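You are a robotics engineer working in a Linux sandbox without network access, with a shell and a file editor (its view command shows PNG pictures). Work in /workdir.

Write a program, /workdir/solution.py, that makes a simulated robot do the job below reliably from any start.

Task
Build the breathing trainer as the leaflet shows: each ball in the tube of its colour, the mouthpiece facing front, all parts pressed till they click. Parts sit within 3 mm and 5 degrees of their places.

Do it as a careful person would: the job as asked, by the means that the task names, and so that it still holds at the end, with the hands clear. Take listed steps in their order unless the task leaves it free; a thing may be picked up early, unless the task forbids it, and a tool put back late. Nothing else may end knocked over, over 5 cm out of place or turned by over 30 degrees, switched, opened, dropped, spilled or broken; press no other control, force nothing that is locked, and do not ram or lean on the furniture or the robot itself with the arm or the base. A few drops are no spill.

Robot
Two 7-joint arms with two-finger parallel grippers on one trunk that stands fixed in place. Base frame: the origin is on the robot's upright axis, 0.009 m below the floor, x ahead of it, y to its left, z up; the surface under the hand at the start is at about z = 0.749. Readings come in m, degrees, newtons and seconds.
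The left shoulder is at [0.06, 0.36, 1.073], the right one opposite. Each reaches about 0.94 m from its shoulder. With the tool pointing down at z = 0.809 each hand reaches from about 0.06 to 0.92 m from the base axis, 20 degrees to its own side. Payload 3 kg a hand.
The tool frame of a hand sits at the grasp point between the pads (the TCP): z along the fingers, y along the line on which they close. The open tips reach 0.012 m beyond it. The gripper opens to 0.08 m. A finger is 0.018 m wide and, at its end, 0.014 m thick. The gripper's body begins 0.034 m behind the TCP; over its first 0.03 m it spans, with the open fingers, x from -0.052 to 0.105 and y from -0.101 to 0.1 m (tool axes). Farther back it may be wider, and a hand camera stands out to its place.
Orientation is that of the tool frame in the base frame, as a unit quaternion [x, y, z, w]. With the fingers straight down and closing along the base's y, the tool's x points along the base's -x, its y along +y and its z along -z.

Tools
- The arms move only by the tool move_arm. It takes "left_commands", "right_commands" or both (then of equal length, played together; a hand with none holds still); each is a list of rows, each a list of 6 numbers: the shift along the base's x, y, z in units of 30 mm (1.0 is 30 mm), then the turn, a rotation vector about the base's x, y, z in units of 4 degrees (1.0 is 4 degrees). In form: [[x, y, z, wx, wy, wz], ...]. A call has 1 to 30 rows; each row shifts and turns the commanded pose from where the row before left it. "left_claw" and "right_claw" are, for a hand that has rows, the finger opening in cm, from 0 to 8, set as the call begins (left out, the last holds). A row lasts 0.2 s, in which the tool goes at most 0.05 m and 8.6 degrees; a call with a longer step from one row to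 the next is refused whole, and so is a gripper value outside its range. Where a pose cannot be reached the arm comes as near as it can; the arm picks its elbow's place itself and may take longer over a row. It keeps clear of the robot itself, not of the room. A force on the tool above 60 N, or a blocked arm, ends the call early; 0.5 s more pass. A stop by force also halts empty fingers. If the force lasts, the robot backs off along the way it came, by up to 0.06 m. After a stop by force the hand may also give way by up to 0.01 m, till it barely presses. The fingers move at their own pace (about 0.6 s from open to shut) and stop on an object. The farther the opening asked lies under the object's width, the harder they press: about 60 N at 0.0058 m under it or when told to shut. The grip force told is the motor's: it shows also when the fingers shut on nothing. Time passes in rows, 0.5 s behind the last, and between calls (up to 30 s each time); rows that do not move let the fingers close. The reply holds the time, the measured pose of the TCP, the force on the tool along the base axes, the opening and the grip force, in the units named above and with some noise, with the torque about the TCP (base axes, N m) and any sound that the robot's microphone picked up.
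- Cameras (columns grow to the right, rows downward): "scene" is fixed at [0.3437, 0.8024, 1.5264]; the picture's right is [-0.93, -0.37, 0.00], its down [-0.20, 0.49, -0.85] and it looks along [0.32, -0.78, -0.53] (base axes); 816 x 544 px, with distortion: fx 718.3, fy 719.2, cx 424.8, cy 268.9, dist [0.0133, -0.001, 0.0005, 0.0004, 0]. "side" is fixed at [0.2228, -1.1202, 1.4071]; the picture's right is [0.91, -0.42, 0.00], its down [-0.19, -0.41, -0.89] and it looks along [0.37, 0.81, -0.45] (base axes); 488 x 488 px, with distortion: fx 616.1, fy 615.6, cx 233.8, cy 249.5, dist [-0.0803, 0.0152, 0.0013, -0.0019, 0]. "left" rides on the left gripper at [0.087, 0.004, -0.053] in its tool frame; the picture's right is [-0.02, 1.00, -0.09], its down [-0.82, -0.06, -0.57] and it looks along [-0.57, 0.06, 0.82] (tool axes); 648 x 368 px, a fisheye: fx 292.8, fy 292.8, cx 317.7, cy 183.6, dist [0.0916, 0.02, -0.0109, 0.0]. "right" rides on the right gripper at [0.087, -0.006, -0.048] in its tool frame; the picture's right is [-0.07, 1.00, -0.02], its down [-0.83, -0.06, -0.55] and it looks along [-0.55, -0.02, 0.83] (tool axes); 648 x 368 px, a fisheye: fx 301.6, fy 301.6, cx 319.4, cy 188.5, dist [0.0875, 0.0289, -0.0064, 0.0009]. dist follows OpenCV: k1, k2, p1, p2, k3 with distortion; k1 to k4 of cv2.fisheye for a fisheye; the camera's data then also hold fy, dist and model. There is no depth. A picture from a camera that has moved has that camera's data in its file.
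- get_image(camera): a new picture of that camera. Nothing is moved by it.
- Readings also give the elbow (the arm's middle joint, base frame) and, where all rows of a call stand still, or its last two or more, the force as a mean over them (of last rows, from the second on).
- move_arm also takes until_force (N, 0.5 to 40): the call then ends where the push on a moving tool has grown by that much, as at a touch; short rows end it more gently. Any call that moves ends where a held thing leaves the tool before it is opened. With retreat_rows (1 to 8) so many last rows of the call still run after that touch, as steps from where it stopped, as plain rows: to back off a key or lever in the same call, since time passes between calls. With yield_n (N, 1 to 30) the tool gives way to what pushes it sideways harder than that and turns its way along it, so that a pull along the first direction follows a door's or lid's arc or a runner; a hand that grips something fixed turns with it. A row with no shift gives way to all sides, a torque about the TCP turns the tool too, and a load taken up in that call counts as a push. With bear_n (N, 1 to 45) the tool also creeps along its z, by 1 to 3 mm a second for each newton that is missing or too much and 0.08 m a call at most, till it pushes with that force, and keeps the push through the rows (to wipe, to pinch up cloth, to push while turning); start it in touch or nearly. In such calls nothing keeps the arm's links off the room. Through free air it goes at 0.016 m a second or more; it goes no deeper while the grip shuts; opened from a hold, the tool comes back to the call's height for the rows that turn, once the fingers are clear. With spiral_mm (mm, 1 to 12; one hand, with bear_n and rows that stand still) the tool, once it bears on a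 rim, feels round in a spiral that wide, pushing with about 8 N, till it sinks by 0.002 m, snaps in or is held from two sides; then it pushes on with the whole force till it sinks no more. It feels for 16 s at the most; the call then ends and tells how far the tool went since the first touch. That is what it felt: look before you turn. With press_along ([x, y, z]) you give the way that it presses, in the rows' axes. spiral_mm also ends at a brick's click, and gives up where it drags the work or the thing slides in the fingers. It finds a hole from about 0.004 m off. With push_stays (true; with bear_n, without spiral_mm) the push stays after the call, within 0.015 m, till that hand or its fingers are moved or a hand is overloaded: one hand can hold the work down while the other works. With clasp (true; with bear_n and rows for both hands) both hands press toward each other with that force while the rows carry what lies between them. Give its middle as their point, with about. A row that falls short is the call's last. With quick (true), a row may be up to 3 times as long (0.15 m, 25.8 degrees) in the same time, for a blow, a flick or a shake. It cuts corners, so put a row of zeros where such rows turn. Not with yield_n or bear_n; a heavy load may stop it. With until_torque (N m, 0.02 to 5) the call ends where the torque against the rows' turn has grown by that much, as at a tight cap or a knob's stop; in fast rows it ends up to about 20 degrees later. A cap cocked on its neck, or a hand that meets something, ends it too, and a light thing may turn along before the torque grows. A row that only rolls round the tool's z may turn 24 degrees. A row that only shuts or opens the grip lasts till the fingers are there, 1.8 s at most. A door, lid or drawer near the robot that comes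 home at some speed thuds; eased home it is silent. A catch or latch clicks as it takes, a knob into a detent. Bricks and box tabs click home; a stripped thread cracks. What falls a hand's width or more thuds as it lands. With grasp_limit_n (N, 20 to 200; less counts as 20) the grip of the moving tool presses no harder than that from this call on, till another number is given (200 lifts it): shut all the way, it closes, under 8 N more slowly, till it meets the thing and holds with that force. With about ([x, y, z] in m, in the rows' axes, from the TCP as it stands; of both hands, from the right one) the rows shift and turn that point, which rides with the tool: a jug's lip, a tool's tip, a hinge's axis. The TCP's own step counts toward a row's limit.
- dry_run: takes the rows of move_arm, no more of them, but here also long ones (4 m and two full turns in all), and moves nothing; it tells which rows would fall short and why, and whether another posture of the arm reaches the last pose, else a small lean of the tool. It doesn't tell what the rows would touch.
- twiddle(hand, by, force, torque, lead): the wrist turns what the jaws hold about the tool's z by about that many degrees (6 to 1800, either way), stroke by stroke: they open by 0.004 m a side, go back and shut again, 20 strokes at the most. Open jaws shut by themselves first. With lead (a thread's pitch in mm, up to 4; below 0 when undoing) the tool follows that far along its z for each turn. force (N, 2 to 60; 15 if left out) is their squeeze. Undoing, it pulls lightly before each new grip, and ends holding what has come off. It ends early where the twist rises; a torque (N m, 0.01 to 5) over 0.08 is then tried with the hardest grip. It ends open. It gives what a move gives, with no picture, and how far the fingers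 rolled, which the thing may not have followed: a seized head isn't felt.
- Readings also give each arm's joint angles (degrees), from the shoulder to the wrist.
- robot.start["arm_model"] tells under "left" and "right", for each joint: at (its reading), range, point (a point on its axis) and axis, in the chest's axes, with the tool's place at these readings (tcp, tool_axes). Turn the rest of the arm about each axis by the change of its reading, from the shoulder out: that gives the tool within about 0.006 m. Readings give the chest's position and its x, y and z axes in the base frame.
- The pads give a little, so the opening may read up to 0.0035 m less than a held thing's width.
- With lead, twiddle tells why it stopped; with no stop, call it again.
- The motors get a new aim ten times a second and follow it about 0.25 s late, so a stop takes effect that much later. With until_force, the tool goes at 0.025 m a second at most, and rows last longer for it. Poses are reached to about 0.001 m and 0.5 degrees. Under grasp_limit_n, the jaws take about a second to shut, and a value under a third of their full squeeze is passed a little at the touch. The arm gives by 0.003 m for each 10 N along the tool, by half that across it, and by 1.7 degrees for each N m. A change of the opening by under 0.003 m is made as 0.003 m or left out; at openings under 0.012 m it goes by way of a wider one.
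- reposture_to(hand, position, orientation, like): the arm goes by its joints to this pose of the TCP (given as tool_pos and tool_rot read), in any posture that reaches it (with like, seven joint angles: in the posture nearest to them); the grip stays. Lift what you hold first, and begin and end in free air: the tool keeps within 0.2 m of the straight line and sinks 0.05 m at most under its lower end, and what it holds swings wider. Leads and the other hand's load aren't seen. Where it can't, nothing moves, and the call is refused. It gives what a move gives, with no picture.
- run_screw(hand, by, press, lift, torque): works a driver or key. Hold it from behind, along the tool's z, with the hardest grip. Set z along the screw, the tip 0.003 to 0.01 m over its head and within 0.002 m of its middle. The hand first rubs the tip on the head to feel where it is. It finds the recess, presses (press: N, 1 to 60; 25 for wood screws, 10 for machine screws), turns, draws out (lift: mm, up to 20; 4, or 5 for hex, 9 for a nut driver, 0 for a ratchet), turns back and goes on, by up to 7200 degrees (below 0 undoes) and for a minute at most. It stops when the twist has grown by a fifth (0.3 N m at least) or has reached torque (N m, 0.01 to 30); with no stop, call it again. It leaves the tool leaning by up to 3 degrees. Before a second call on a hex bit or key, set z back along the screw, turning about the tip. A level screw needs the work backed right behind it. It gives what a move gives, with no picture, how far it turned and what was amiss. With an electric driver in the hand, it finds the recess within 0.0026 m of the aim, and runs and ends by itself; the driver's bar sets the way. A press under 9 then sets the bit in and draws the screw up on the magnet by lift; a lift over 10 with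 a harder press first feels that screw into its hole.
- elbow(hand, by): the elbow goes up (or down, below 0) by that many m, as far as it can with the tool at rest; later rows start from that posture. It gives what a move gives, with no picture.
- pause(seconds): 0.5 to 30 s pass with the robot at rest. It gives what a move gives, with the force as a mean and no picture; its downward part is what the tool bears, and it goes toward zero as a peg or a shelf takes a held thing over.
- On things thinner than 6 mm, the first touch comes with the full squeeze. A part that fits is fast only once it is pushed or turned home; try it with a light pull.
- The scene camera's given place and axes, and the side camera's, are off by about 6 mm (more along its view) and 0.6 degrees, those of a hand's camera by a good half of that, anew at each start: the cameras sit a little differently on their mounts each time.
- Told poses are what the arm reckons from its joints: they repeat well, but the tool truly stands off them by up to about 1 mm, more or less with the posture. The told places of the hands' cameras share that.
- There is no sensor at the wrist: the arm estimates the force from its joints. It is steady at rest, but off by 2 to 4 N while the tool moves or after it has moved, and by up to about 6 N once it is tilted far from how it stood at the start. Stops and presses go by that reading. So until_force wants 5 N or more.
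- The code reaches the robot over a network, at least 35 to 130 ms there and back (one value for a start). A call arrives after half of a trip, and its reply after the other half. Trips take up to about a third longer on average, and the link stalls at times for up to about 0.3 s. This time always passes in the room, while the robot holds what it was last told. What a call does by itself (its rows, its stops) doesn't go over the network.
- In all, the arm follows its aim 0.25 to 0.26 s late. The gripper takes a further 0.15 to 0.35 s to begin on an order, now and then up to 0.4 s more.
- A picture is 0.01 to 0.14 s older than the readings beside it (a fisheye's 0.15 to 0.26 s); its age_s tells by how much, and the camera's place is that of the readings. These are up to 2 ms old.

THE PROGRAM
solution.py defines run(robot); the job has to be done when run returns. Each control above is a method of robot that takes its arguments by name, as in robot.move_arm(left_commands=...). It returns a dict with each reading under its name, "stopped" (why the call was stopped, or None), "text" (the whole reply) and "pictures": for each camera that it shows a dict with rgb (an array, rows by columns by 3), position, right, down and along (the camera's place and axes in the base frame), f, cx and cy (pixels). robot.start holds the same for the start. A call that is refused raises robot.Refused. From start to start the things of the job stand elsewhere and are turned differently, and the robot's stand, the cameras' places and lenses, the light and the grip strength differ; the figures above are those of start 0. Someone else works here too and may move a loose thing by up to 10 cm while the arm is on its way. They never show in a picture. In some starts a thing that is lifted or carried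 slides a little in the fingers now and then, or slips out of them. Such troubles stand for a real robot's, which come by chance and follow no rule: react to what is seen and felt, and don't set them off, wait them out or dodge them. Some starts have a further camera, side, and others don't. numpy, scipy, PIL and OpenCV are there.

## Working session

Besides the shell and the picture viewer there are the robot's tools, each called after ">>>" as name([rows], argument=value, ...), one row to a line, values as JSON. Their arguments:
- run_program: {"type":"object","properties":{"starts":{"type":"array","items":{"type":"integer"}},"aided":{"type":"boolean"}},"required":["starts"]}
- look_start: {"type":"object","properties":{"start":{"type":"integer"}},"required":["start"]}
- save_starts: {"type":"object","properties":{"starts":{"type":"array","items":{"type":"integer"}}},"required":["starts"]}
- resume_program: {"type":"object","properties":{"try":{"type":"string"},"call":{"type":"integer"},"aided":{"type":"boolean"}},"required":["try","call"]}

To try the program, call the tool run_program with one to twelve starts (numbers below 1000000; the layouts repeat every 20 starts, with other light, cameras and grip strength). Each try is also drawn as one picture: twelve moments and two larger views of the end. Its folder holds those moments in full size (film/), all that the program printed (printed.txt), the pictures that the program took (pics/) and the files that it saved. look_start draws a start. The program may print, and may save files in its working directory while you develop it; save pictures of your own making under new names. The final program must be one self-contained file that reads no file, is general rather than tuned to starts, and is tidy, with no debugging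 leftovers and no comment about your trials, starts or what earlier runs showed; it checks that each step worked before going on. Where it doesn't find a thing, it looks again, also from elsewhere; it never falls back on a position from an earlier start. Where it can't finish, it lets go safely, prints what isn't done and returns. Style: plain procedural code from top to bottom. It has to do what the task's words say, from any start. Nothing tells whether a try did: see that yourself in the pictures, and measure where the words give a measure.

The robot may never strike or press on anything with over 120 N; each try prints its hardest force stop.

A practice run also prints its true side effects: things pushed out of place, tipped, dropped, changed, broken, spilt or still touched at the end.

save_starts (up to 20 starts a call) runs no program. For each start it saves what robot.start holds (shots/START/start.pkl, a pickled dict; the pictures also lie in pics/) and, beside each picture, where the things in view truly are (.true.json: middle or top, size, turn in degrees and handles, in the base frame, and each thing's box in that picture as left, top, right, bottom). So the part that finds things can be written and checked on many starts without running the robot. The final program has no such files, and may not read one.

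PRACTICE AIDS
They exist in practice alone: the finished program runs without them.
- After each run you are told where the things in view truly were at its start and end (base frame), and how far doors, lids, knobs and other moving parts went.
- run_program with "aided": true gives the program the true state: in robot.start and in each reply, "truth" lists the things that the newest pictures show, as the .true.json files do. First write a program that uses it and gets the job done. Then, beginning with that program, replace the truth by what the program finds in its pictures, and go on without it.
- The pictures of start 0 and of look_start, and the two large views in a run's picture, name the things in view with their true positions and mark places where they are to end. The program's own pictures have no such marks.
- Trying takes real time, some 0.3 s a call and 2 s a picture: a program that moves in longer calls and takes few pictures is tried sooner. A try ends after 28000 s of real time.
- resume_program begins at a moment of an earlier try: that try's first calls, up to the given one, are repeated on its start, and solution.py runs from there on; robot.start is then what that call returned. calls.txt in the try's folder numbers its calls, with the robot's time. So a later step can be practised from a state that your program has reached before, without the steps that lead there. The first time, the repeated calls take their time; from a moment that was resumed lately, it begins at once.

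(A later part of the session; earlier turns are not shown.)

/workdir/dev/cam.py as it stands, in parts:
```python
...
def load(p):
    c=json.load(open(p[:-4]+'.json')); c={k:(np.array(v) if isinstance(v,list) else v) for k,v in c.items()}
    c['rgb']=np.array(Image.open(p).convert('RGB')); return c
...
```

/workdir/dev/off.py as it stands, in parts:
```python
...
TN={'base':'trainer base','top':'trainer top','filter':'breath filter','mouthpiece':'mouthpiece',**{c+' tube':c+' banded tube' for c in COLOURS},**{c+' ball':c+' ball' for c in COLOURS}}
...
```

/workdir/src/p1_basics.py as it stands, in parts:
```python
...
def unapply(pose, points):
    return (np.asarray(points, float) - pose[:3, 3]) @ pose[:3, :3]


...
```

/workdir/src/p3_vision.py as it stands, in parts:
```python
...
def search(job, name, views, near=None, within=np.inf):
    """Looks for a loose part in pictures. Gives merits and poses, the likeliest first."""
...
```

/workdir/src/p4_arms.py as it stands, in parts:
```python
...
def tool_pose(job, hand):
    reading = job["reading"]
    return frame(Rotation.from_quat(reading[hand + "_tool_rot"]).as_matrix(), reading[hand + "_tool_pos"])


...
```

>>> run_program(starts=[0,1,2,3,4,5,6,7,8,9], aided=true)

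```text
start 0: the program ran to its end; ended at 1563 s after 1170 calls; force stops 0; side effects: bt ball yellow on the floor; picture: runs/014_start0/film.png
truly, at the start (base frame, m): trainer base middle [0.822, -0.112, 0.81], turned -15.0 degrees; red ball middle [0.84, -0.305, 0.77], turned 162.0 degrees; yellow ball middle [0.859, -0.341, 0.77], turned 35.0 degrees; green ball middle [0.878, -0.376, 0.77], turned -7.0 degrees; red banded tube middle [0.649, -0.004, 0.804], turned -111.0 degrees; yellow banded tube middle [0.853, 0.072, 0.764], turned 91.0 degrees; green banded tube middle [0.684, 0.056, 0.764], turned -23.0 degrees; trainer top middle [0.613, -0.362, 0.759], turned -80.0 degrees; breath filter middle [0.637, -0.202, 0.774], turned 93.0 degrees; mouthpiece middle [0.74, -0.346, 0.763], turned -98.0 degrees; white dust cap middle [0.641, 0.257, 0.758], turned -70.0 degrees; blue dust cap middle [0.712, 0.224, 0.758], turned -44.0 degrees; burn gel box middle [0.614, -0.625, 0.764], turned -89.0 degrees; grooved post middle [0.793, 0.274, 0.833], turned -82.0 degrees; grooved post middle [0.784, 0.34, 0.833], turned -82.0 degrees; cold pack box middle [0.771, -0.614, 0.778], turned -40.0 degrees
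truly, at the end (base frame, m): trainer base middle [0.676, -0.059, 0.81], turned -106.0 degrees; red ball middle [0.84, -0.305, 0.77], turned 162.0 degrees; yellow ball middle [-1.613, -0.798, 0.02], turned 107.0 degrees; green ball middle [0.878, -0.377, 0.77], turned -7.0 degrees; red banded tube middle [0.702, -0.02, 0.815], turned 65.0 degrees; yellow banded tube middle [0.69, -0.063, 0.815], turned -35.0 degrees; green banded tube middle [0.678, -0.106, 0.815], turned -76.0 degrees; trainer top middle [0.613, -0.362, 0.759], turned -80.0 degrees; breath filter middle [0.637, -0.202, 0.774], turned 93.0 degrees; mouthpiece middle [0.74, -0.346, 0.763], turned -98.0 degrees; eye pad box middle [0.696, 0.707, 0.778], turned -98.0 degrees; eye pad box middle [0.674, 0.788, 0.778], turned -82.0 degrees; top sign middle [0.681, 0.572, 0.771], turned -88.0 degrees; station base middle [0.839, 0.631, 0.765], turned -92.0 degrees; white eye cup middle [0.769, 0.44, 0.771], turned -66.0 degrees; blue eye cup middle [0.681, 0.407, 0.771], turned -71.0 degrees
truly, parts that move: brown carton left bottom flap turns from 90 (shut) to 0 (open) degrees: 0 at the start, 0 to 0 on the way, 0 at the end
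Setback: the yellow ball is not in its seat.
Setback: the yellow ball is not to be seen.
Setback: the yellow ball is not to be seen.
Setback: the yellow ball is not to be seen.
Setback: the yellow ball is not to be seen.
Setback: the yellow ball is not to be seen.
ABORTED

start 1: the program ran to its end; ended at 1376 s after 967 calls; force stops 0; side effects: none; picture: runs/014_start1/film.png
truly, at the start (base frame, m): trainer base middle [0.593, 0.231, 0.809], turned 8.0 degrees; red ball middle [0.709, -0.132, 0.759], turned 155.0 degrees; yellow ball middle [0.793, 0.019, 0.769], turned -90.0 degrees; green ball middle [0.779, -0.021, 0.771], turned 127.0 degrees; red banded tube middle [0.715, 0.218, 0.803], turned -64.0 degrees; yellow banded tube middle [0.808, 0.267, 0.763], turned -142.0 degrees; green banded tube middle [0.787, 0.169, 0.803], turned -50.0 degrees; trainer top middle [0.704, 0.018, 0.757], turned 102.0 degrees; breath filter middle [0.774, -0.288, 0.773], turned 166.0 degrees; mouthpiece middle [0.736, -0.227, 0.761], turned 8.0 degrees; white dust cap middle [0.538, 0.393, 0.756], turned -75.0 degrees; ball holder middle [0.793, -0.024, 0.754], turned -90.0 degrees; grooved post middle [0.66, 0.53, 0.84], turned -92.0 degrees; blue dust cap middle [0.651, 0.427, 0.756], turned -109.0 degrees; blue eye cup middle [0.594, 0.54, 0.768], turned -41.0 degrees; grooved post middle [0.663, 0.603, 0.84], turned -92.0 degrees
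truly, at the end (base frame, m): trainer base middle [0.639, 0.017, 0.809], turned -92.0 degrees; red ball middle [0.709, -0.132, 0.759], turned 155.0 degrees; yellow ball middle [0.654, 0.018, 0.77], turned -89.0 degrees; green ball middle [0.779, -0.021, 0.771], turned 127.0 degrees; red banded tube middle [0.655, 0.062, 0.814], turned -91.0 degrees; yellow banded tube middle [0.654, 0.017, 0.814], turned 20.0 degrees; green banded tube middle [0.653, -0.029, 0.814], turned -122.0 degrees; trainer top middle [0.779, 0.392, 0.757], turned -90.0 degrees; breath filter middle [0.774, -0.288, 0.773], turned 166.0 degrees; mouthpiece middle [0.736, -0.227, 0.761], turned 8.0 degrees; cold pack box middle [0.836, -0.373, 0.801], turned 36.0 degrees; burn gel box middle [0.731, -0.463, 0.763], turned -39.0 degrees; white dust cap middle [0.538, 0.393, 0.756], turned -75.0 degrees; grooved post middle [0.66, 0.53, 0.84], turned -92.0 degrees; blue eye cup middle [0.594, 0.54, 0.768], turned -41.0 degrees; white eye cup middle [0.583, 0.603, 0.768], turned -75.0 degrees
Setback: the left hand was stopped on its way.
Setback: the yellow ball is not in its seat.
Setback: the yellow ball is not to be seen.
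Setback: the yellow ball is not to be seen.
Setback: the yellow ball is not to be seen.
Setback: the yellow ball is not to be seen.
ABORTED

start 2: the program ran to its end; ended at 1606 s after 1051 calls; force stops 0; side effects: bt tube yellow is still touched; picture: runs/014_start2/film.png
truly, at the start (base frame, m): 
truly, at the end (base frame, m): trainer base middle [0.647, 0.053, 0.8], turned -91.0 degrees; red ball middle [0.78, -0.426, 0.761], turned -136.0 degrees; yellow ball middle [0.805, -0.362, 0.764], turned -89.0 degrees; green ball middle [0.76, -0.468, 0.761], turned -48.0 degrees; red banded tube middle [0.755, -0.066, 0.756], turned -120.0 degrees; yellow banded tube middle [0.677, 0.058, 0.914], turned 133.0 degrees; green banded tube middle [0.846, -0.149, 0.756], turned 62.0 degrees; trainer top middle [0.659, -0.521, 0.75], turned -90.0 degrees; breath filter middle [0.532, -0.522, 0.766], turned 33.0 degrees; mouthpiece middle [0.572, -0.445, 0.754], turned -112.0 degrees; white dust cap middle [0.662, 0.185, 0.749], turned -130.0 degrees; blue dust cap middle [0.806, 0.129, 0.749], turned -158.0 degrees; grooved post middle [0.915, 0.157, 0.826], turned -101.0 degrees; blue eye cup middle [0.7, 0.285, 0.762], turned -72.0 degrees; grooved post middle [0.928, 0.223, 0.826], turned -101.0 degrees; white eye cup middle [0.815, 0.289, 0.762], turned -70.0 degrees
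Setback: the left hand was stopped on its way.
Setback: the left hand was stopped on its way.
Setback: the yellow tube does not go into its seat.
Setback: the right hand was stopped on its way.
Setback: the right hand was stopped on its way.
Setback: the right hand was stopped on its way.
ABORTED

start 3: the program ran to its end; ended at 1245 s after 801 calls; force stops 0; side effects: bt filter is still touched; picture: runs/014_start3/film.png
truly, at the start (base frame, m): trainer base middle [0.821, -0.06, 0.799], turned -10.0 degrees; red ball middle [0.729, -0.257, 0.751], turned 142.0 degrees; yellow ball middle [0.804, -0.199, 0.761], turned 41.0 degrees; green ball middle [0.831, -0.231, 0.761], turned -140.0 degrees; red banded tube middle [0.607, 0.243, 0.755], turned -4.0 degrees; yellow banded tube middle [0.8, 0.086, 0.794], turned -108.0 degrees; green banded tube middle [0.624, 0.094, 0.755], turned 62.0 degrees; trainer top middle [0.608, -0.095, 0.75], turned 117.0 degrees; breath filter middle [0.648, -0.224, 0.765], turned 18.0 degrees; mouthpiece middle [0.826, -0.391, 0.767], turned -47.0 degrees; burn gel box middle [0.601, -0.459, 0.756], turned -56.0 degrees; white dust cap middle [0.574, 0.352, 0.748], turned -69.0 degrees; ball holder middle [0.831, -0.231, 0.746], turned -51.0 degrees; cold pack box middle [0.71, -0.553, 0.759], turned -85.0 degrees; blue eye cup middle [0.574, 0.44, 0.76], turned -146.0 degrees; blue dust cap middle [0.691, 0.375, 0.748], turned -70.0 degrees
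truly, at the end (base frame, m): trainer base middle [0.641, -0.077, 0.799], turned -90.0 degrees; red ball middle [0.655, -0.034, 0.761], turned -46.0 degrees; yellow ball middle [0.655, -0.078, 0.761], turned -99.0 degrees; green ball middle [0.655, -0.122, 0.761], turned -103.0 degrees; red banded tube middle [0.655, -0.033, 0.805], turned 69.0 degrees; yellow banded tube middle [0.655, -0.078, 0.805], turned 12.0 degrees; green banded tube middle [0.655, -0.122, 0.805], turned 110.0 degrees; trainer top middle [0.665, -0.078, 0.86], turned -91.0 degrees; breath filter middle [0.612, -0.256, 0.767], turned 5.0 degrees; mouthpiece middle [0.826, -0.391, 0.767], turned -47.0 degrees; burn gel box middle [0.601, -0.459, 0.756], turned -56.0 degrees; ball holder middle [0.83, -0.231, 0.746], turned -51.0 degrees; foil blanket box middle [0.811, -0.494, 0.754], turned -108.0 degrees; cold pack box middle [0.71, -0.553, 0.759], turned -85.0 degrees; blue eye cup middle [0.574, 0.44, 0.76], turned -146.0 degrees; white dust cap middle [0.574, 0.352, 0.748], turned -69.0 degrees
truly, parts that move: brown carton left top flap turns from 90 (shut) to 0 (open) degrees: 0 at the start, 0 to 0 on the way, 0 at the end
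Setback: the filter is no longer where it was.
Setback: the right hand falls short of a pose.
Setback: something is in the way on the bench.
Setback: something is in the way on the bench.
Setback: something is in the way on the bench.
Setback: something is in the way on the bench.
ABORTED

start 4: the program ran to its end; ended at 1332 s after 915 calls; force stops 0; side effects: none; picture: runs/014_start4/film.png
truly, at the start (base frame, m): trainer base middle [0.768, -0.063, 0.811], turned -2.0 degrees; red ball middle [0.777, -0.279, 0.77], turned 6.0 degrees; yellow ball middle [0.763, -0.321, 0.77], turned -135.0 degrees; green ball middle [0.749, -0.364, 0.77], turned -42.0 degrees; red banded tube middle [0.622, -0.007, 0.806], turned -77.0 degrees; yellow banded tube middle [0.806, 0.081, 0.765], turned -98.0 degrees; green banded tube middle [0.846, 0.184, 0.806], turned -129.0 degrees; trainer top middle [0.644, 0.127, 0.759], turned 62.0 degrees; breath filter middle [0.572, -0.231, 0.775], turned 164.0 degrees; mouthpiece middle [0.582, -0.289, 0.777], turned -66.0 degrees; white dust cap middle [0.616, 0.324, 0.757], turned -69.0 degrees; blue dust cap middle [0.694, 0.362, 0.757], turned -154.0 degrees; grooved post middle [0.784, 0.378, 0.842], turned -120.0 degrees; white eye cup middle [0.728, 0.419, 0.768], turned -148.0 degrees; ball holder middle [0.763, -0.321, 0.755], turned -108.0 degrees; blue eye cup middle [0.67, 0.468, 0.768], turned -120.0 degrees
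truly, at the end (base frame, m): trainer base middle [0.64, -0.059, 0.811], turned -91.0 degrees; red ball middle [0.656, -0.012, 0.771], turned -74.0 degrees; yellow ball middle [0.655, -0.058, 0.771], turned 176.0 degrees; green ball middle [0.655, -0.106, 0.771], turned -59.0 degrees; red banded tube middle [0.656, -0.013, 0.817], turned 14.0 degrees; yellow banded tube middle [0.656, -0.059, 0.817], turned 0.0 degrees; green banded tube middle [0.655, -0.105, 0.817], turned -69.0 degrees; trainer top middle [0.666, -0.059, 0.874], turned -91.0 degrees; breath filter middle [0.602, -0.058, 0.801], turned -177.0 degrees; mouthpiece middle [0.592, -0.058, 0.839], turned -90.0 degrees; burn gel box middle [0.561, -0.546, 0.764], turned -43.0 degrees; white dust cap middle [0.616, 0.324, 0.757], turned -69.0 degrees; blue eye cup middle [0.67, 0.468, 0.768], turned -120.0 degrees; cold pack box middle [0.675, -0.497, 0.767], turned -96.0 degrees; top sign middle [0.668, 0.614, 0.77], turned -103.0 degrees; brown carton left bottom flap middle [0.641, -0.665, 0.757], turned to 0.0 degrees (shut 90.0, open 0.0)
truly, parts that move: brown carton left bottom flap turns from 90 (shut) to 0 (open) degrees: 0 at the start, 0 to 0 on the way, 0 at the end; brown carton front bottom flap turns from 90 (shut) to 0 (open) degrees: 0 at the start, 0 to 0 on the way, 0 at the end
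Setback: the right hand was stopped on its way.
The breathing trainer is built.

start 5: the program ran to its end; ended at 1389 s after 1021 calls; force stops 0; side effects: none; picture: runs/014_start5/film.png
truly, at the start (base frame, m): trainer base middle [0.765, 0.047, 0.794], turned -86.0 degrees; red ball middle [0.794, -0.173, 0.756], turned -3.0 degrees; yellow ball middle [0.806, -0.215, 0.756], turned -153.0 degrees; green ball middle [0.782, -0.13, 0.756], turned 98.0 degrees; red banded tube middle [0.644, -0.126, 0.751], turned -73.0 degrees; yellow banded tube middle [0.769, 0.193, 0.751], turned 33.0 degrees; green banded tube middle [0.586, 0.051, 0.751], turned 117.0 degrees; trainer top middle [0.579, 0.238, 0.746], turned 30.0 degrees; breath filter middle [0.871, 0.059, 0.761], turned 51.0 degrees; mouthpiece middle [0.657, -0.24, 0.762], turned 5.0 degrees; burn gel box middle [0.709, -0.43, 0.752], turned -100.0 degrees; white dust cap middle [0.515, 0.322, 0.745], turned -116.0 degrees; grooved post middle [0.726, 0.448, 0.826], turned -93.0 degrees; blue eye cup middle [0.523, 0.439, 0.757], turned -43.0 degrees; blue dust cap middle [0.627, 0.457, 0.745], turned -79.0 degrees; ball holder middle [0.794, -0.173, 0.743], turned -74.0 degrees
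truly, at the end (base frame, m): trainer base middle [0.638, 0.03, 0.794], turned -90.0 degrees; red ball middle [0.794, -0.173, 0.756], turned -4.0 degrees; yellow ball middle [0.651, 0.03, 0.757], turned -134.0 degrees; green ball middle [0.783, -0.13, 0.756], turned 97.0 degrees; red banded tube middle [0.652, 0.072, 0.799], turned -80.0 degrees; yellow banded tube middle [0.651, 0.029, 0.799], turned 31.0 degrees; green banded tube middle [0.651, -0.013, 0.799], turned 126.0 degrees; trainer top middle [0.579, 0.238, 0.746], turned 30.0 degrees; breath filter middle [0.871, 0.059, 0.761], turned 51.0 degrees; mouthpiece middle [0.657, -0.24, 0.762], turned 5.0 degrees; burn gel box middle [0.709, -0.43, 0.752], turned -100.0 degrees; blue eye cup middle [0.523, 0.439, 0.757], turned -43.0 degrees; white eye cup middle [0.575, 0.512, 0.757], turned -91.0 degrees; white dust cap middle [0.515, 0.322, 0.745], turned -116.0 degrees; top sign middle [0.494, 0.659, 0.761], turned -33.0 degrees; cold pack box middle [0.86, -0.433, 0.754], turned -39.0 degrees
Setback: the green tube is no longer where it was.
Setback: the yellow ball is not in its seat.
Setback: the yellow ball is not to be seen.
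Setback: the yellow ball is not to be seen.
Setback: the yellow ball is not to be seen.
Setback: the yellow ball is not to be seen.
ABORTED

start 6: the program ran to its end; ended at 2146 s after 1501 calls; force stops 0; side effects: none; picture: runs/014_start6/film.png
truly, at the start (base frame, m): trainer base middle [0.806, -0.146, 0.804], turned 12.0 degrees; red ball middle [0.723, -0.327, 0.768], turned 93.0 degrees; yellow ball middle [0.75, -0.305, 0.768], turned -7.0 degrees; green ball middle [0.732, -0.377, 0.765], turned -83.0 degrees; red banded tube middle [0.687, 0.063, 0.76], turned -29.0 degrees; yellow banded tube middle [0.659, -0.094, 0.799], turned -77.0 degrees; green banded tube middle [0.829, -0.026, 0.799], turned -85.0 degrees; trainer top middle [0.588, -0.168, 0.755], turned 18.0 degrees; breath filter middle [0.66, 0.009, 0.77], turned -109.0 degrees; mouthpiece middle [0.593, -0.34, 0.759], turned -76.0 degrees; white dust cap middle [0.571, 0.252, 0.753], turned -97.0 degrees; ball holder middle [0.744, -0.332, 0.751], turned -105.0 degrees; blue eye cup middle [0.558, 0.343, 0.764], turned -126.0 degrees; blue dust cap middle [0.632, 0.316, 0.753], turned -135.0 degrees; grooved post middle [0.778, 0.262, 0.83], turned -133.0 degrees; burn gel box middle [0.544, -0.573, 0.762], turned -69.0 degrees
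truly, at the end (base frame, m): trainer base middle [0.643, 0.028, 0.804], turned -90.0 degrees; red ball middle [0.723, -0.327, 0.768], turned 93.0 degrees; yellow ball middle [0.75, -0.305, 0.768], turned -7.0 degrees; green ball middle [0.732, -0.377, 0.765], turned -83.0 degrees; red banded tube middle [0.658, 0.072, 0.809], turned 90.0 degrees; yellow banded tube middle [0.658, 0.028, 0.809], turned -178.0 degrees; green banded tube middle [0.753, 0.013, 0.772], turned 67.0 degrees; trainer top middle [0.588, -0.168, 0.755], turned 18.0 degrees; breath filter middle [0.649, -0.256, 0.77], turned -178.0 degrees; mouthpiece middle [0.593, -0.34, 0.759], turned -76.0 degrees; grooved post middle [0.824, 0.312, 0.83], turned -133.0 degrees; picture plate middle [0.833, 0.257, 0.783], turned -133.0 degrees; small mirror middle [0.866, 0.227, 0.79], turned -133.0 degrees; grooved post middle [0.778, 0.262, 0.83], turned -133.0 degrees; slotted block middle [0.832, 0.259, 0.758], turned -133.0 degrees; white eye cup middle [0.708, 0.427, 0.764], turned -104.0 degrees
Setback: the right hand was stopped on its way.
Setback: the green tube is no longer where it was.
Setback: there is no way to get at the green tube.
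Setback: the green tube is not to be seen.
ABORTED

start 7: the program ran to its end; ended at 1322 s after 862 calls; force stops 0; side effects: none; picture: runs/014_start7/film.png
truly, at the start (base frame, m): trainer base middle [0.77, -0.184, 0.793], turned 87.0 degrees; red ball middle [0.671, -0.387, 0.748], turned -80.0 degrees; yellow ball middle [0.833, -0.42, 0.759], turned -110.0 degrees; green ball middle [0.843, -0.38, 0.759], turned -98.0 degrees; red banded tube middle [0.64, -0.118, 0.752], turned 165.0 degrees; yellow banded tube middle [0.719, 0.031, 0.752], turned 112.0 degrees; green banded tube middle [0.796, 0.006, 0.789], turned -100.0 degrees; trainer top middle [0.866, 0.001, 0.747], turned -94.0 degrees; breath filter middle [0.56, -0.263, 0.761], turned 3.0 degrees; mouthpiece middle [0.596, -0.427, 0.751], turned 155.0 degrees; white dust cap middle [0.654, 0.236, 0.747], turned -69.0 degrees; blue dust cap middle [0.774, 0.183, 0.747], turned -56.0 degrees; grooved post middle [0.866, 0.139, 0.821], turned -85.0 degrees; blue eye cup middle [0.704, 0.289, 0.759], turned -97.0 degrees; grooved post middle [0.86, 0.204, 0.821], turned -85.0 degrees; burn gel box middle [0.556, -0.615, 0.754], turned -147.0 degrees
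truly, at the end (base frame, m): trainer base middle [0.656, 0.016, 0.793], turned -89.0 degrees; red ball middle [0.67, 0.057, 0.758], turned 72.0 degrees; yellow ball middle [0.669, 0.016, 0.758], turned -159.0 degrees; green ball middle [0.671, -0.025, 0.758], turned -77.0 degrees; red banded tube middle [0.669, 0.057, 0.798], turned -60.0 degrees; yellow banded tube middle [0.67, 0.016, 0.798], turned 34.0 degrees; green banded tube middle [0.67, -0.025, 0.798], turned 20.0 degrees; trainer top middle [0.866, 0.001, 0.747], turned -94.0 degrees; breath filter middle [0.56, -0.263, 0.761], turned 3.0 degrees; mouthpiece middle [0.596, -0.427, 0.751], turned 155.0 degrees; grooved post middle [0.866, 0.139, 0.821], turned -85.0 degrees; leaflet middle [1.004, -0.142, 0.871], turned -96.0 degrees; picture plate middle [0.906, 0.175, 0.776], turned -85.0 degrees; slotted block middle [0.904, 0.175, 0.751], turned -85.0 degrees; grooved post middle [0.86, 0.204, 0.821], turned -85.0 degrees; blue dust cap middle [0.774, 0.183, 0.747], turned -56.0 degrees
truly, parts that move: brown carton left bottom flap turns from 90 (shut) to 0 (open) degrees: 0 at the start, 0 to 0 on the way, 0 at the end; brown carton front bottom flap turns from 90 (shut) to 0 (open) degrees: 0 at the start, 0 to 0 on the way, 0 at the end
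Setback: the top can be neither gripped nor slid.
Setback: the top can be neither gripped nor slid.
Setback: the top can be neither gripped nor slid.
Setback: the top can be neither gripped nor slid.
Setback: the top can be neither gripped nor slid.
Setback: the top can be neither gripped nor slid.
ABORTED

start 8: the program ran to its end; ended at 1947 s after 1322 calls; force stops 0; side effects: bt ball yellow on the floor; picture: runs/014_start8/film.png
truly, at the start (base frame, m): trainer base middle [0.673, -0.286, 0.787], turned 89.0 degrees; red ball middle [0.761, -0.41, 0.752], turned -109.0 degrees; yellow ball middle [0.792, -0.316, 0.754], turned -118.0 degrees; green ball middle [0.775, -0.37, 0.752], turned -109.0 degrees; red banded tube middle [0.666, -0.185, 0.782], turned -101.0 degrees; yellow banded tube middle [0.562, -0.198, 0.746], turned -102.0 degrees; green banded tube middle [0.864, 0.024, 0.782], turned -116.0 degrees; trainer top middle [0.8, -0.142, 0.741], turned 24.0 degrees; breath filter middle [0.558, -0.378, 0.755], turned 165.0 degrees; mouthpiece middle [0.642, -0.573, 0.745], turned -87.0 degrees; white dust cap middle [0.637, 0.113, 0.741], turned -104.0 degrees; blue dust cap middle [0.744, 0.105, 0.741], turned -83.0 degrees; blue eye cup middle [0.739, 0.207, 0.754], turned -122.0 degrees; grooved post middle [0.874, 0.211, 0.819], turned -141.0 degrees; white eye cup middle [0.812, 0.284, 0.754], turned -100.0 degrees; grooved post middle [0.927, 0.254, 0.819], turned -141.0 degrees
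truly, at the end (base frame, m): trainer base middle [0.645, -0.058, 0.787], turned -95.0 degrees; red ball middle [0.761, -0.41, 0.752], turned -109.0 degrees; yellow ball middle [-0.556, -0.333, 0.002], turned 35.0 degrees; green ball middle [0.775, -0.37, 0.752], turned -109.0 degrees; red banded tube middle [0.661, -0.018, 0.792], turned -174.0 degrees; yellow banded tube middle [0.658, -0.059, 0.792], turned 135.0 degrees; green banded tube middle [0.654, -0.099, 0.792], turned -42.0 degrees; trainer top middle [0.8, -0.142, 0.741], turned 24.0 degrees; breath filter middle [0.558, -0.378, 0.755], turned 165.0 degrees; mouthpiece middle [0.642, -0.573, 0.745], turned -87.0 degrees; eye pad box middle [0.787, 0.647, 0.763], turned -93.0 degrees; eye pad box middle [0.793, 0.563, 0.763], turned -109.0 degrees; top sign middle [0.748, 0.461, 0.755], turned -97.0 degrees; station base middle [0.936, 0.523, 0.749], turned -127.0 degrees; white eye cup middle [0.812, 0.284, 0.754], turned -100.0 degrees; burn gel box middle [0.515, -0.731, 0.749], turned -64.0 degrees
Setback: the right hand was stopped on its way.
Setback: the right hand was stopped on its way.
Setback: the yellow ball is not in its seat.
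Setback: the yellow ball is not to be seen.
Setback: the yellow ball is not to be seen.
Setback: the yellow ball is not to be seen.
ABORTED

start 9: the program ran to its end; ended at 1736 s after 1158 calls; force stops 0; side effects: none; picture: runs/014_start9/film.png
truly, at the start (base frame, m): trainer base middle [0.748, -0.188, 0.802], turned -103.0 degrees; red ball middle [0.746, -0.434, 0.77], turned 10.0 degrees; yellow ball middle [0.778, -0.346, 0.767], turned 98.0 degrees; green ball middle [0.767, -0.388, 0.767], turned -105.0 degrees; red banded tube middle [0.616, -0.102, 0.761], turned 13.0 degrees; yellow banded tube middle [0.741, 0.125, 0.761], turned 32.0 degrees; green banded tube middle [0.726, -0.078, 0.797], turned -110.0 degrees; trainer top middle [0.829, -0.017, 0.756], turned -87.0 degrees; breath filter middle [0.642, -0.456, 0.77], turned -177.0 degrees; mouthpiece middle [0.547, -0.498, 0.772], turned 153.0 degrees; brown carton left bottom flap middle [0.572, -0.827, 0.756], turned to 0.0 degrees (shut 90.0, open 0.0); brown carton front bottom flap middle [0.565, -0.862, 0.749], turned to 0.0 degrees (shut 90.0, open 0.0); blue eye cup middle [0.631, 0.311, 0.767], turned -149.0 degrees; eye pad box middle [0.724, 0.666, 0.778], turned -101.0 degrees; burn gel box middle [0.61, -0.676, 0.763], turned -44.0 degrees; top sign middle [0.752, 0.493, 0.772], turned -96.0 degrees
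truly, at the end (base frame, m): trainer base middle [0.65, -0.013, 0.802], turned -104.0 degrees; red ball middle [0.746, -0.434, 0.77], turned 10.0 degrees; yellow ball middle [0.662, -0.016, 0.767], turned 74.0 degrees; green ball middle [0.767, -0.388, 0.767], turned -106.0 degrees; red banded tube middle [0.672, 0.023, 0.807], turned 38.0 degrees; yellow banded tube middle [0.662, -0.016, 0.807], turned 167.0 degrees; green banded tube middle [0.653, -0.056, 0.807], turned 146.0 degrees; trainer top middle [0.829, -0.017, 0.756], turned -87.0 degrees; breath filter middle [0.642, -0.456, 0.77], turned -177.0 degrees; mouthpiece middle [0.547, -0.498, 0.772], turned 153.0 degrees; ball holder middle [0.767, -0.388, 0.754], turned -106.0 degrees; cold pack box middle [0.708, -0.585, 0.767], turned -87.0 degrees; blue eye cup middle [0.631, 0.311, 0.767], turned -149.0 degrees; foil blanket box middle [0.831, -0.61, 0.762], turned -58.0 degrees; burn gel box middle [0.61, -0.676, 0.763], turned -44.0 degrees; leaflet middle [1.023, -0.261, 0.88], turned -107.0 degrees
truly, parts that move: brown carton left bottom flap turns from 90 (shut) to 0 (open) degrees: 0 at the start, 0 to 0 on the way, 0 at the end; brown carton front bottom flap turns from 90 (shut) to 0 (open) degrees: 0 at the start, 0 to 0 on the way, 0 at the end
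Setback: the red tube does not go into its seat.
Setback: the yellow ball is not in its seat.
Setback: the yellow ball is not to be seen.
Setback: the yellow ball is not to be seen.
Setback: the yellow ball is not to be seen.
Setback: the yellow ball is not to be seen.
ABORTED
```

```bash
cd /workdir; for s in 0 1 2 3 4 5 6 7 8 9; do echo "== $s"; grep -E "survey ->|calibrate_on|feel_bench ->|FINAL|cpu" runs/014_start$s/trace.txt | cut -c1-150 | sed 's/np.float64//g' | grep -E "survey|calib|feel"; done
```

```text
== 0
 132  feel_bench -> True 0.7495 [0.749, 0.87] 
 192  calibrate_on_base -> [0.75, 0.68, 0.77, 0.84, 0.89, 0.75, 0.66, 0.74, 0.82, 0.91] [4s]
 192 survey -> scale 1.045/1.050 ('red', 'yellow', 'green') err(-0.7 0.3 -0.4) tilt 0/0 yaw -15/-15 missing [] [54s]
== 1
 132  feel_bench -> True 0.7481 [0.748, 0.87] 
 191  calibrate_on_base -> [0.83, 0.82, 0.74, 0.87, 0.78, 0.71, 0.7, 0.82, 0.86, 0.89] [5s]
 191 survey -> scale 1.055/1.057 ('red', 'yellow', 'green') err(-0.4 -0.6 -0.2) tilt 0/0 yaw 8/8 missing [] [55s]
== 2
 133  feel_bench -> True 0.7415 [0.741, 0.86] 
 193  calibrate_on_base -> [0.55, 0.56, 0.81, 0.72, 0.72, 0.7, 0.8, 0.79, 0.92, 0.82] [5s]
 193 survey -> scale 1.026/1.036 ('red', 'yellow', 'green') err(-0.0 0.4 0.5) tilt 0/0 yaw 86/86 age15 missing [] [54s]
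== 3
 132  feel_bench -> True 0.7406 [0.74, 0.858] 
 193  calibrate_on_base -> [0.86, 0.6, 0.87, 0.81, 0.85, 0.82, 0.8, 0.65, 0.9, 0.88] [4s]
 193 survey -> scale 1.022/1.029 ('red', 'yellow', 'green') err(0.1 -0.3 0.3) tilt 0/0 yaw -11/-10 missing [] [55s]
== 4
 132  feel_bench -> True 0.7492 [0.749, 0.873] 
 191  calibrate_on_base -> [0.78, 0.82, 0.72, 0.83, 0.89, 0.72, 0.67, 0.73, 0.86, 0.82] [5s]
 191 survey -> scale 1.074/1.079 ('red', 'yellow', 'green') err(-0.2 -0.7 -0.0) tilt 0/0 yaw -2/-2 missing [] [57s]
== 5
 135  feel_bench -> True 0.7370 [0.737, 0.851] 
 191  calibrate_on_base -> [0.75, 0.71, 0.82, 0.94, 0.79, 0.67, 0.66, 0.89, 0.9, 0.76] [4s]
 191 survey -> scale 0.981/0.993 ('red', 'yellow', 'green') err(-0.5 0.5 -0.6) tilt 0/0 yaw -86/-86 missing [] [53s]
== 6
 132  feel_bench -> True 0.7456 [0.745, 0.863] 
 262  calibrate_on_base -> [0.68, 0.63, 0.81, 0.85, 0.8, 0.74, 0.72, 0.72, 0.87, 0.79] [11s]
 262 survey -> scale 1.024/1.021 ('red', 'yellow', 'green') err(-0.2 -0.1 0.5) tilt 0/0 yaw 12/12 missing [] [58s]
== 7
 132  feel_bench -> True 0.7394 [0.738, 0.849] 
 191  calibrate_on_base -> [0.62, 0.46, 0.79, 0.62, 0.84, 0.89, 0.82, 0.84, 0.77, 0.89] [5s]
 191 survey -> scale 0.947/0.957 ('red', 'yellow', 'green') err(1.0 -0.2 0.8) tilt 0/0 yaw 87/87 missing [] [55s]
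== 8
 132  feel_bench -> True 0.7330 [0.733, 0.841] 
 191  calibrate_on_base -> [0.66, 0.62, 0.8, 0.85, 0.83, 0.51, 0.55, 0.74, 0.66, 0.81] [5s]
 191 survey -> scale 0.940/0.943 ('red', 'yellow', 'green') err(-0.1 -0.6 0.0) tilt 0/0 yaw 89/89 missing [] [54s]
== 9
 132  feel_bench -> True 0.7478 [0.748, 0.856] 
 191  calibrate_on_base -> [0.65, 0.62, 0.88, 0.79, 0.65, 0.67, 0.63, 0.87, 0.88, 0.77] [5s]
 191 survey -> scale 0.941/0.943 ('red', 'yellow', 'green') err(-0.2 -0.3 -0.1) tilt 0/0 yaw -103/-103 missing [] [54s]
```

```bash
cd /workdir && for s in 0 8; do echo "== $s"; grep -A16 "fit_part yellow ball" runs/014_start$s/trace.txt | head -17 | cut -c1-150; done; grep -h "is_seated.*ball" runs/014_start*/trace.txt
```

```text
== 0
 489 fit_part yellow ball
 499  inspect -> yellow ball 0.92 at (859.6 -340.5 770.1) tilt 0 err(0.6 0.5 0.1) 
 499  plan_route -> yellow ball 1.3 right handover=False at(0.0 -0.0 6.9) (859.6 -340.5 777.0) lean 10 yaw -45 
 512   check_hold -> yellow ball 0.83 w20.6 f29 err(0.8 0.0 -0.1) 
 517    check_hold -> yellow ball 0.62 w20.6 f29 err(8.7 6.1 -6.5) 
 517    check_base -> True 0.74 err(-0.4 -0.2 -0.2) tilt 0/0 yaw -105/-106 
 520    check_hold -> yellow ball 0.57 w20.6 f29 err(19.7 11.6 -12.4) 
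 520    check_base -> True 0.66 err(-0.5 0.0 -0.4) tilt 0/0 yaw -105/-106 
 521   line_up -> right(669.8 -74.4 898.4) lean 10 yaw 29 
 523   heard thud [-1, 1]
 524   heard thud, thud [-1, 1]
 525  insert -> True 
 536  is_seated -> !! yellow ball False 0.00 err(2302.9 735.4 750.7) 
 536  !! EXC in fit_part Setback('the yellow ball is not in its seat') ['fit_part']
 536 recover 
 537 fit_part yellow ball
 548  inspect -> yellow ball 0.00 at (689.9 -62.6 770.7) tilt 0 err(2302.9 735.4 750.7) 
== 8
 840 fit_part yellow ball
 856  inspect -> yellow ball 0.85 at (792.5 -317.0 754.1) tilt 0 err(0.5 -1.0 0.1) 
 856  plan_route -> yellow ball 1.3 right handover=False at(-0.0 -0.0 6.2) (792.5 -317.0 760.2) lean 0 yaw 45 
 869   check_hold -> yellow ball 0.60 w18.4 f24 err(0.8 -0.8 5.9) 
 874    check_hold -> yellow ball 0.36 w18.4 f24 err(4.2 6.0 7.7) 
 874    check_base -> True 0.70 err(-0.4 -0.8 0.2) tilt 0/0 yaw -95/-95 
 877    check_hold -> yellow ball 0.49 w18.4 f24 err(6.7 11.2 -8.7) 
 877    check_base -> True 0.66 err(-0.3 -0.8 -0.1) tilt 0/0 yaw -95/-95 
 878   line_up -> right(651.4 -70.1 865.0) lean 0 yaw 60 
 880   heard thud [0, 3]
 881   heard thud [0, 3]
 882  insert -> True 
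 893  is_seated -> !! yellow ball False 0.00 err(1214.2 274.4 750.0) 
 893  !! EXC in fit_part Setback('the yellow ball is not in its seat') ['fit_part']
 893 recover 
 894 fit_part yellow ball
 905  inspect -> yellow ball 0.00 at (658.2 -58.6 752.0) tilt 0 err(1214.2 274.4 750.0) 
 536  is_seated -> !! yellow ball False 0.00 err(2302.9 735.4 750.7) 
 565  is_seated -> !! yellow ball False 0.00 err(-0.4 -1.2 -0.7) 
 534  is_seated -> yellow ball True 0.00 err(-1.0 0.3 0.2) 
 583  is_seated -> red ball True 0.81 err(-0.4 0.0 0.2) 
 631  is_seated -> green ball True 0.69 err(0.3 -0.7 0.4) 
 583  is_seated -> yellow ball True 0.05 err(-0.1 -1.5 -0.2) 
 631  is_seated -> red ball True 0.86 err(0.4 -1.4 0.0) 
 678  is_seated -> green ball True 0.65 err(0.3 1.4 -0.2) 
 610  is_seated -> !! yellow ball False 0.06 err(0.0 -0.3 -0.0) 
 639  is_seated -> yellow ball True 0.16 err(1.4 -0.3 1.3) 
 688  is_seated -> red ball True 0.79 err(-0.0 -0.4 1.2) 
 736  is_seated -> green ball True 0.70 err(-0.1 -0.1 1.2) 
 893  is_seated -> !! yellow ball False 0.00 err(1214.2 274.4 750.0) 
 633  is_seated -> !! yellow ball False 0.09 err(0.8 -0.4 -0.1) 
```

```bash
cd /workdir && cat > dev/sm.py <<'E'
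import sys,glob,re,collections,numpy as np
run=int(sys.argv[1]); ins=collections.defaultdict(list)
for f in sorted(glob.glob(f'/workdir/runs/{run:03d}_*/trace.txt'),key=lambda f:int(f.split('start')[1].split('/')[0])):
    s=f.split('start')[1].split('/')[0]; out=''; last=None
    for l in open(f):
        m=re.search(r'(\d+) +inspect -> (.*) ([\d.]+) at .*err\((.*?)\)',l)
        if m:
            e=np.linalg.norm([float(x) for x in m[4].split()]); ins[m[2].split()[-1]].append((float(m[3]),e,s,m[1]))
        m=re.search(r'(\d+) +check_hold -> (.*) ([\d.]+) w([\d.]+) f(\d+) err\((.*?)\)( tilt (\d+)/(\d+))?',l)
        if m:
            e=np.linalg.norm([float(x) for x in m[6].split()]); n=m[2]
            if n!=last: out+=f" |{m[1]} {n[0]+n.split()[-1][:2] if ' ' in n else n[:3]}"
            last=n; out+=f" {e:.0f}"+(f"({m[8]}/{m[9]})" if m[7] and abs(int(m[8])-int(m[9]))>1 else '')
        if 'spiral' in l: out+=' S'
        if 'snap' in l: out+=' *'+str(max(eval(l[l.index('['):])))
        if 'insert -> False' in l: out+=' noclick'
        if 'EXC' in l: out+=' X'
    print(s,out)
for k,v in ins.items():
    g=[x for x in v if x[1]<3]; print(k,len(g),np.percentile([x[0] for x in g],[0,10,50]).round(2),'err',np.percentile([x[1] for x in g],[50,90]).round(1),'wrong',[(x[0],round(x[1]),x[2]+':'+x[3]) for x in sorted(v)[::-1] if x[1]>=3][:5])
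E
python3 dev/sm.py 14
```

```text
0  |216 rtu 0(2/0) 1 |252 bas 1 1 |304 ytu 2 1 1 2 4 *30 |393 rtu 2 1(0/2) 1 *14 |455 gtu 1 1 1 *24 |512 yba 1 12 26 X X X X X X X
1  |218 top 0 0 |254 bas 0 1 |301 ytu 0 0 2 1 2 *25 |394 rtu 1(2/0) X 1(2/0) 2 3 *28 |479 gtu 1(2/0) 1 0 *20 |541 yba 1 1 1 X X X X X X
2  |216 top 0 453 X |308 bas 39 1 1 1 1 1 X 1 1 1 1 1 1 0 0 1 0 1 1 1 0 1 0 |828 ytu 2(87/90) 1 1 5(2/0) 5(0/2) S 18(6/9) 11(4/15) 9(1/11) 8(1/10) S 13(10/19) 13(5/9) 14(2/4) S X 16(2/6) 1 X 2 X 1(2/0) X X
3  |218 top 1 0 |255 bas 1 1 |307 ytu 1(2/0) 1 1(0/2) *16 |364 rtu 1 1 2 *20 |422 gtu 0 0 1 0(2/0) 2 *22 |510 yba 0 2 2 |558 rba 1 1 1 |607 gba 0 1 1 |654 top 1(2/0) 0 0 *22 X |744 fil 1 4(11/0) 7(1/10) X 8(2/9) X 8(1/11) X 6(0/11) X 7(0/10) X X
4  |216 rtu 1 0 |252 bas 1 X 0 0 |342 ytu 1 1 1(29/31) 1 3(0/2) *16 |424 rtu 1 1(0/2) 1 *0 S |490 gtu 1 1(0/2) 1 S *20 |559 yba 1 11 13 |607 rba 1 1 1 |654 gba 1 1 12 |706 top 1 1 0 *7 |769 fil 1 0 1 *41 |834 mou 2 2 2 S 5 noclick *17
5  X |248 gtu 2(88/90) 2(89/91) |284 bas 1 1 |331 ytu 1 1 2 2 2(0/2) *16 |420 rtu 1 1 1(39/41) 2(0/2) 2(0/2) *17 |502 gtu 1 1 2(43/39) 7(5/3) 3 *16 |584 yba 1 3 2 X X X X X X
6  |287 rtu 2(88/90) 2(90/92) |323 fil 2 266 |359 bas 1 1 |440 ytu 1(2/0) 1 2 *-1 S |501 rtu 4 4 5(2/0) *1 S |567 gtu 9(6/0) X X X X X
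7  |214 ytu 1(88/90) 2 |254 bas 1 0 1 1 |365 ytu 1 1 2 2 2 *38 |452 rtu 1 1 1(34/36) 0 1 *43 |547 gtu 1(2/0) 3 5 S *40 |614 yba 1 2 2 |663 rba 1 1 1 |711 gba 2 2 2 X X X X X X X
8  |214 bas 1 1 |420 ytu 1 1 1 3 4 *15 |503 rtu 1(2/0) 3(6/1) 2(1/6) S 7(1/16) X 5(1/16) 1 3(6/1) 3(2/6) S 8(2/23) X 7(5/22) 11 3 1 1 1 S *16 |802 gtu 2 2 2 *16 |869 yba 6 11 16 X X X X X
9  |215 rtu 2(99/90) 2(90/81) |252 bas 0 1 |305 ytu 3 0 1 1 1 *24 |391 rtu 1 6(9/1) 4(1/9) S 8(2/9) 7(1/11) S 7(2/12) 7(2/14) S X 6(1/14) 0(2/0) 1 1 S *26 |550 gtu 1 1(0/2) 1 *36 |609 yba 0 1 1 X X X X X X
tube 44 [0.48 0.52 0.63] err [0.8 1.4] wrong [(0.48, 4, '9:374'), (0.42, 563, '6:769'), (0.41, 501, '6:886'), (0.41, 22, '6:590'), (0.4, 502, '6:944')]
base 45 [0.64 0.75 0.82] err [0.8 1.1] wrong [(0.21, 12, '8:631')]
ball 16 [0.   0.38 0.88] err [0.6 1.2] wrong [(0.25, 1812, '8:1264'), (0.25, 1810, '8:1321'), (0.25, 1810, '8:1176'), (0.24, 1810, '8:1187'), (0.23, 1809, '8:985')]
top 17 [0.66 0.68 0.71] err [1.5 1.6] wrong []
filter 4 [0.54 0.55 0.6 ] err [0.3 0.7] wrong []
mouthpiece 1 [0.72 0.72 0.72] err [1.2 1.2] wrong []
```

```bash
cd /workdir && cat > dev/slip.py <<'E'
exec(open('/workdir/dev/off.py').read())
run=int(sys.argv[1])
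for d in sorted(glob.glob(f'/workdir/runs/{run:03d}_*')):
    out=d.split('start')[1]; last=None
    for f in sorted(glob.glob(d+'/d*_hold_*.pkl')):
        job,TR,(n,h,v)=pickle.load(open(f,'rb')); k=int(os.path.basename(f)[1:5]); t=TR[TN[n]]
        if k-t['n']>3: continue
        c=unapply(tool_pose(job,h),t['centre'])*1000
        if last and last[:2]==(n,h) and k-last[3]<25:
            if np.linalg.norm(c-last[2])>1.8: out+=f" |{k} {n} {(c-last[2]).round(0)}"
        last=(n,h,c,k)
    print(out)
E
python3 dev/slip.py 14; sed -n 5,75p runs/014_start2/trace.txt | cut -c1-150
```

```text
0
1
2 |412 base [-20.   3.   9.] |840 yellow tube [-1.  1. -1.] |882 yellow tube [  3.   1. -16.] |924 yellow tube [ 4.  0. -4.] |949 yellow tube [ 1. -0. -1.]
3
4 |612 red ball [ 0.  1. -2.]
5
6
7
8 |527 red tube [ 6. -0. -1.] |620 red tube [11.  1. -2.]
9
 193 survey -> scale 1.026/1.036 ('red', 'yellow', 'green') err(-0.0 0.4 0.5) tilt 0/0 yaw 86/86 age15 missing [] [54s]
 193 bring_base 
 193  move_aside top
 203   inspect -> top 0.75 at (633.0 -68.0 741.0) tilt 0 err(-0.0 -0.0 0.2) tilt 0/0 yaw 87/87 
 203   plan_route -> top 4.0 right handover=False at(-0.0 0.0 15.4) (633.0 -68.0 756.4) lean 10 yaw 87 
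 216    check_hold -> top 0.80 w59.6 f22 err(-0.2 0.2 0.0) tilt 1/0 yaw 87/87 
 216   put_down right
 222    check_hold -> top 0.82 w59.6 f23 err(28.5 -452.4 9.0) tilt 0/0 yaw -90/87 age6 
 226    stopped row 7 (right hand): the force on the tool changed by as much as was a (659.8 -520.4 760.0)
 229  move_aside red tube
 241   inspect -> red tube 0.70 at (819.5 -63.8 756.5) tilt 90 err(-0.8 0.8 0.4) tilt 90/90 
 241   plan_route -> red tube 2.9 left handover=False at(1.5 -0.0 94.4) (738.4 -15.5 757.9) lean 30 yaw 149 [5s]
 256    stopped row 4 (left hand): the held thing left the tool; the commanded pose i (738.1 -15.7 797.4)
 256    !! EXC in pick Setback('the left hand was stopped on its way') ['pick', 'steer']
 256 recover 
 257 bring_base 
 257  move_aside red tube
 280   inspect -> red tube 0.64 at (801.2 -92.1 756.2) tilt 90 err(-0.5 0.7 0.2) tilt 90/90 
 280   plan_route -> red tube NONE 
 294  inspect -> base 0.87 at (688.0 -266.3 741.6) tilt 0 err(0.0 0.7 0.6) tilt 0/0 yaw 87/86 
 294  plan_route -> base 1.6 right handover=False at(-0.0 44.3 99.5) (643.7 -263.6 841.1) lean 0 yaw 147 
 308   check_hold -> base 0.79 w12.3 f22 err(-0.8 0.6 39.2) tilt 0/0 yaw 87/86 age14 
 308  put_down right
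 314   check_hold -> base 0.90 w12.3 f23 err(0.3 0.7 -0.3) tilt 0/0 yaw -90/-90 
 318   stopped row 8 (right hand): the force on the tool changed by as much as was a (729.1 60.0 841.6)
 333  inspect -> base 0.83 at (685.2 59.6 741.8) tilt 0 err(0.2 0.6 0.8) tilt 0/0 yaw -90/-90 
 343  inspect -> base 0.82 at (685.3 59.3 741.6) tilt 0 err(0.2 0.4 0.6) tilt 0/0 yaw -90/-90 
 343  plan_route -> base 1.6 left handover=False at(0.0 44.3 99.5) (729.6 59.3 841.1) lean 0 yaw -90 
 359   check_hold -> base 0.84 w12.3 f23 err(0.9 0.2 0.0) tilt 1/1 yaw -91/-91 
 359  put_down left
 364   check_hold -> base 0.84 w12.3 f23 err(0.2 0.0 -0.5) tilt 0/0 yaw -90/-90 
 368   stopped row 7 (left hand): the force on the tool changed by as much as was as (730.1 61.2 840.6)
 383  inspect -> base 0.78 at (685.3 59.4 741.2) tilt 0 err(-0.8 -0.6 0.2) tilt 0/0 yaw -90/-89 
 394  inspect -> base 0.79 at (685.3 59.5 741.2) tilt 0 err(-0.7 -0.5 0.2) tilt 0/0 yaw -90/-89 
 394  plan_route -> base 1.6 left handover=False at(-0.0 44.3 99.5) (729.6 59.9 840.8) lean 0 yaw -30 
 407   check_hold -> base 0.64 w11.9 f23 err(-0.7 0.5 -0.2) tilt 5/6 yaw -89/-88 
 407  put_down left
 412   check_hold -> base 0.80 w11.9 f23 err(0.5 -0.6 0.1) tilt 18/18 yaw -90/-90 
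 414   stopped row 8 (left hand): the held thing left the tool; the commanded pose i (641.6 -1.2 1003.3)
 414   !! EXC in put_down Setback('the left hand was stopped on its way') ['put_down', 'travel']
 414 recover 
 414 bring_base 
 425  inspect -> base 0.79 at (633.1 15.5 741.1) tilt 0 err(0.1 -0.5 0.1) tilt 0/0 yaw -96/-96 
 425  plan_route -> base 1.6 left handover=False at(-0.0 44.3 99.5) (677.1 11.0 840.6) lean 0 yaw -51 
 438   check_hold -> base 0.89 w12.3 f23 err(0.4 0.4 -0.2) tilt 0/0 yaw -96/-96 
 438  put_down left
 444   check_hold -> base 0.90 w12.3 f23 err(0.5 0.6 -0.7) tilt 0/1 yaw -90/-90 
 463  inspect -> base 0.81 at (684.2 58.7 741.1) tilt 0 err(0.1 -0.2 0.1) tilt 0/0 yaw -90/-90 
 474  inspect -> base 0.80 at (684.1 58.9 741.2) tilt 0 err(0.1 -0.0 0.2) tilt 0/0 yaw -90/-90 
 474  plan_route -> base 1.6 left handover=False at(-0.0 44.3 99.5) (728.4 59.0 840.7) lean 0 yaw -60 
 487   check_hold -> base 0.88 w12.3 f23 err(0.7 0.7 -0.6) tilt 1/0 yaw -90/-90 
 487  put_down left
 492   check_hold -> base 0.88 w12.3 f23 err(0.4 -0.3 -0.6) tilt 0/1 yaw -90/-90 
 511  inspect -> base 0.79 at (684.4 59.5 741.1) tilt 0 err(-0.7 -0.5 0.1) tilt 0/0 yaw -90/-90 
 522  inspect -> base 0.79 at (684.5 59.4 741.0) tilt 0 err(-0.5 -0.6 0.0) tilt 0/0 yaw -90/-90 
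 522  plan_route -> base 1.6 left handover=False at(0.0 44.3 99.5) (728.8 59.4 840.6) lean 0 yaw -30 
 536   check_hold -> base 0.90 w12.3 f23 err(-0.0 0.4 -0.5) tilt 1/0 yaw -91/-91 
 536  put_down left
 541   check_hold -> base 0.89 w12.3 f23 err(0.9 0.1 -0.7) tilt 0/0 yaw -90/-90 
 561  inspect -> base 0.79 at (683.5 59.0 741.4) tilt 0 err(-0.4 0.1 0.4) tilt 0/0 yaw -90/-90 
 571  inspect -> base 0.82 at (683.7 58.9 741.0) tilt 0 err(-0.3 0.1 0.0) tilt 0/0 yaw -90/-90 
 571  plan_route -> base 1.6 left handover=False at(0.0 44.3 99.5) (728.1 59.0 840.6) lean 0 yaw -90 
 584   check_hold -> base 0.85 w12.3 f23 err(0.1 -0.4 -0.1) tilt 0/0 yaw -90/-90 
 584  put_down left
 589   check_hold -> base 0.87 w12.3 f23 err(-0.0 -0.2 0.0) tilt 0/0 yaw -90/-90 
 593   stopped row 7 (left hand): the force on the tool changed by as much as was as (729.7 59.5 841.5)
 607  inspect -> base 0.82 at (684.1 59.4 741.5) tilt 0 err(-0.9 -0.6 0.5) tilt 0/0 yaw -90/-90 
 618  inspect -> base 0.78 at (684.0 59.5 741.2) tilt 0 err(-1.0 -0.5 0.2) tilt 0/0 yaw -90/-90 
 618  plan_route -> base 1.6 left handover=False at(-0.0 44.3 99.5) (728.3 59.7 840.7) lean 0 yaw -45 
 631   check_hold -> base 0.90 w12.3 f23 err(-0.0 -0.2 -0.8) tilt 0/1 yaw -90/-90 
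 631  put_down left
```

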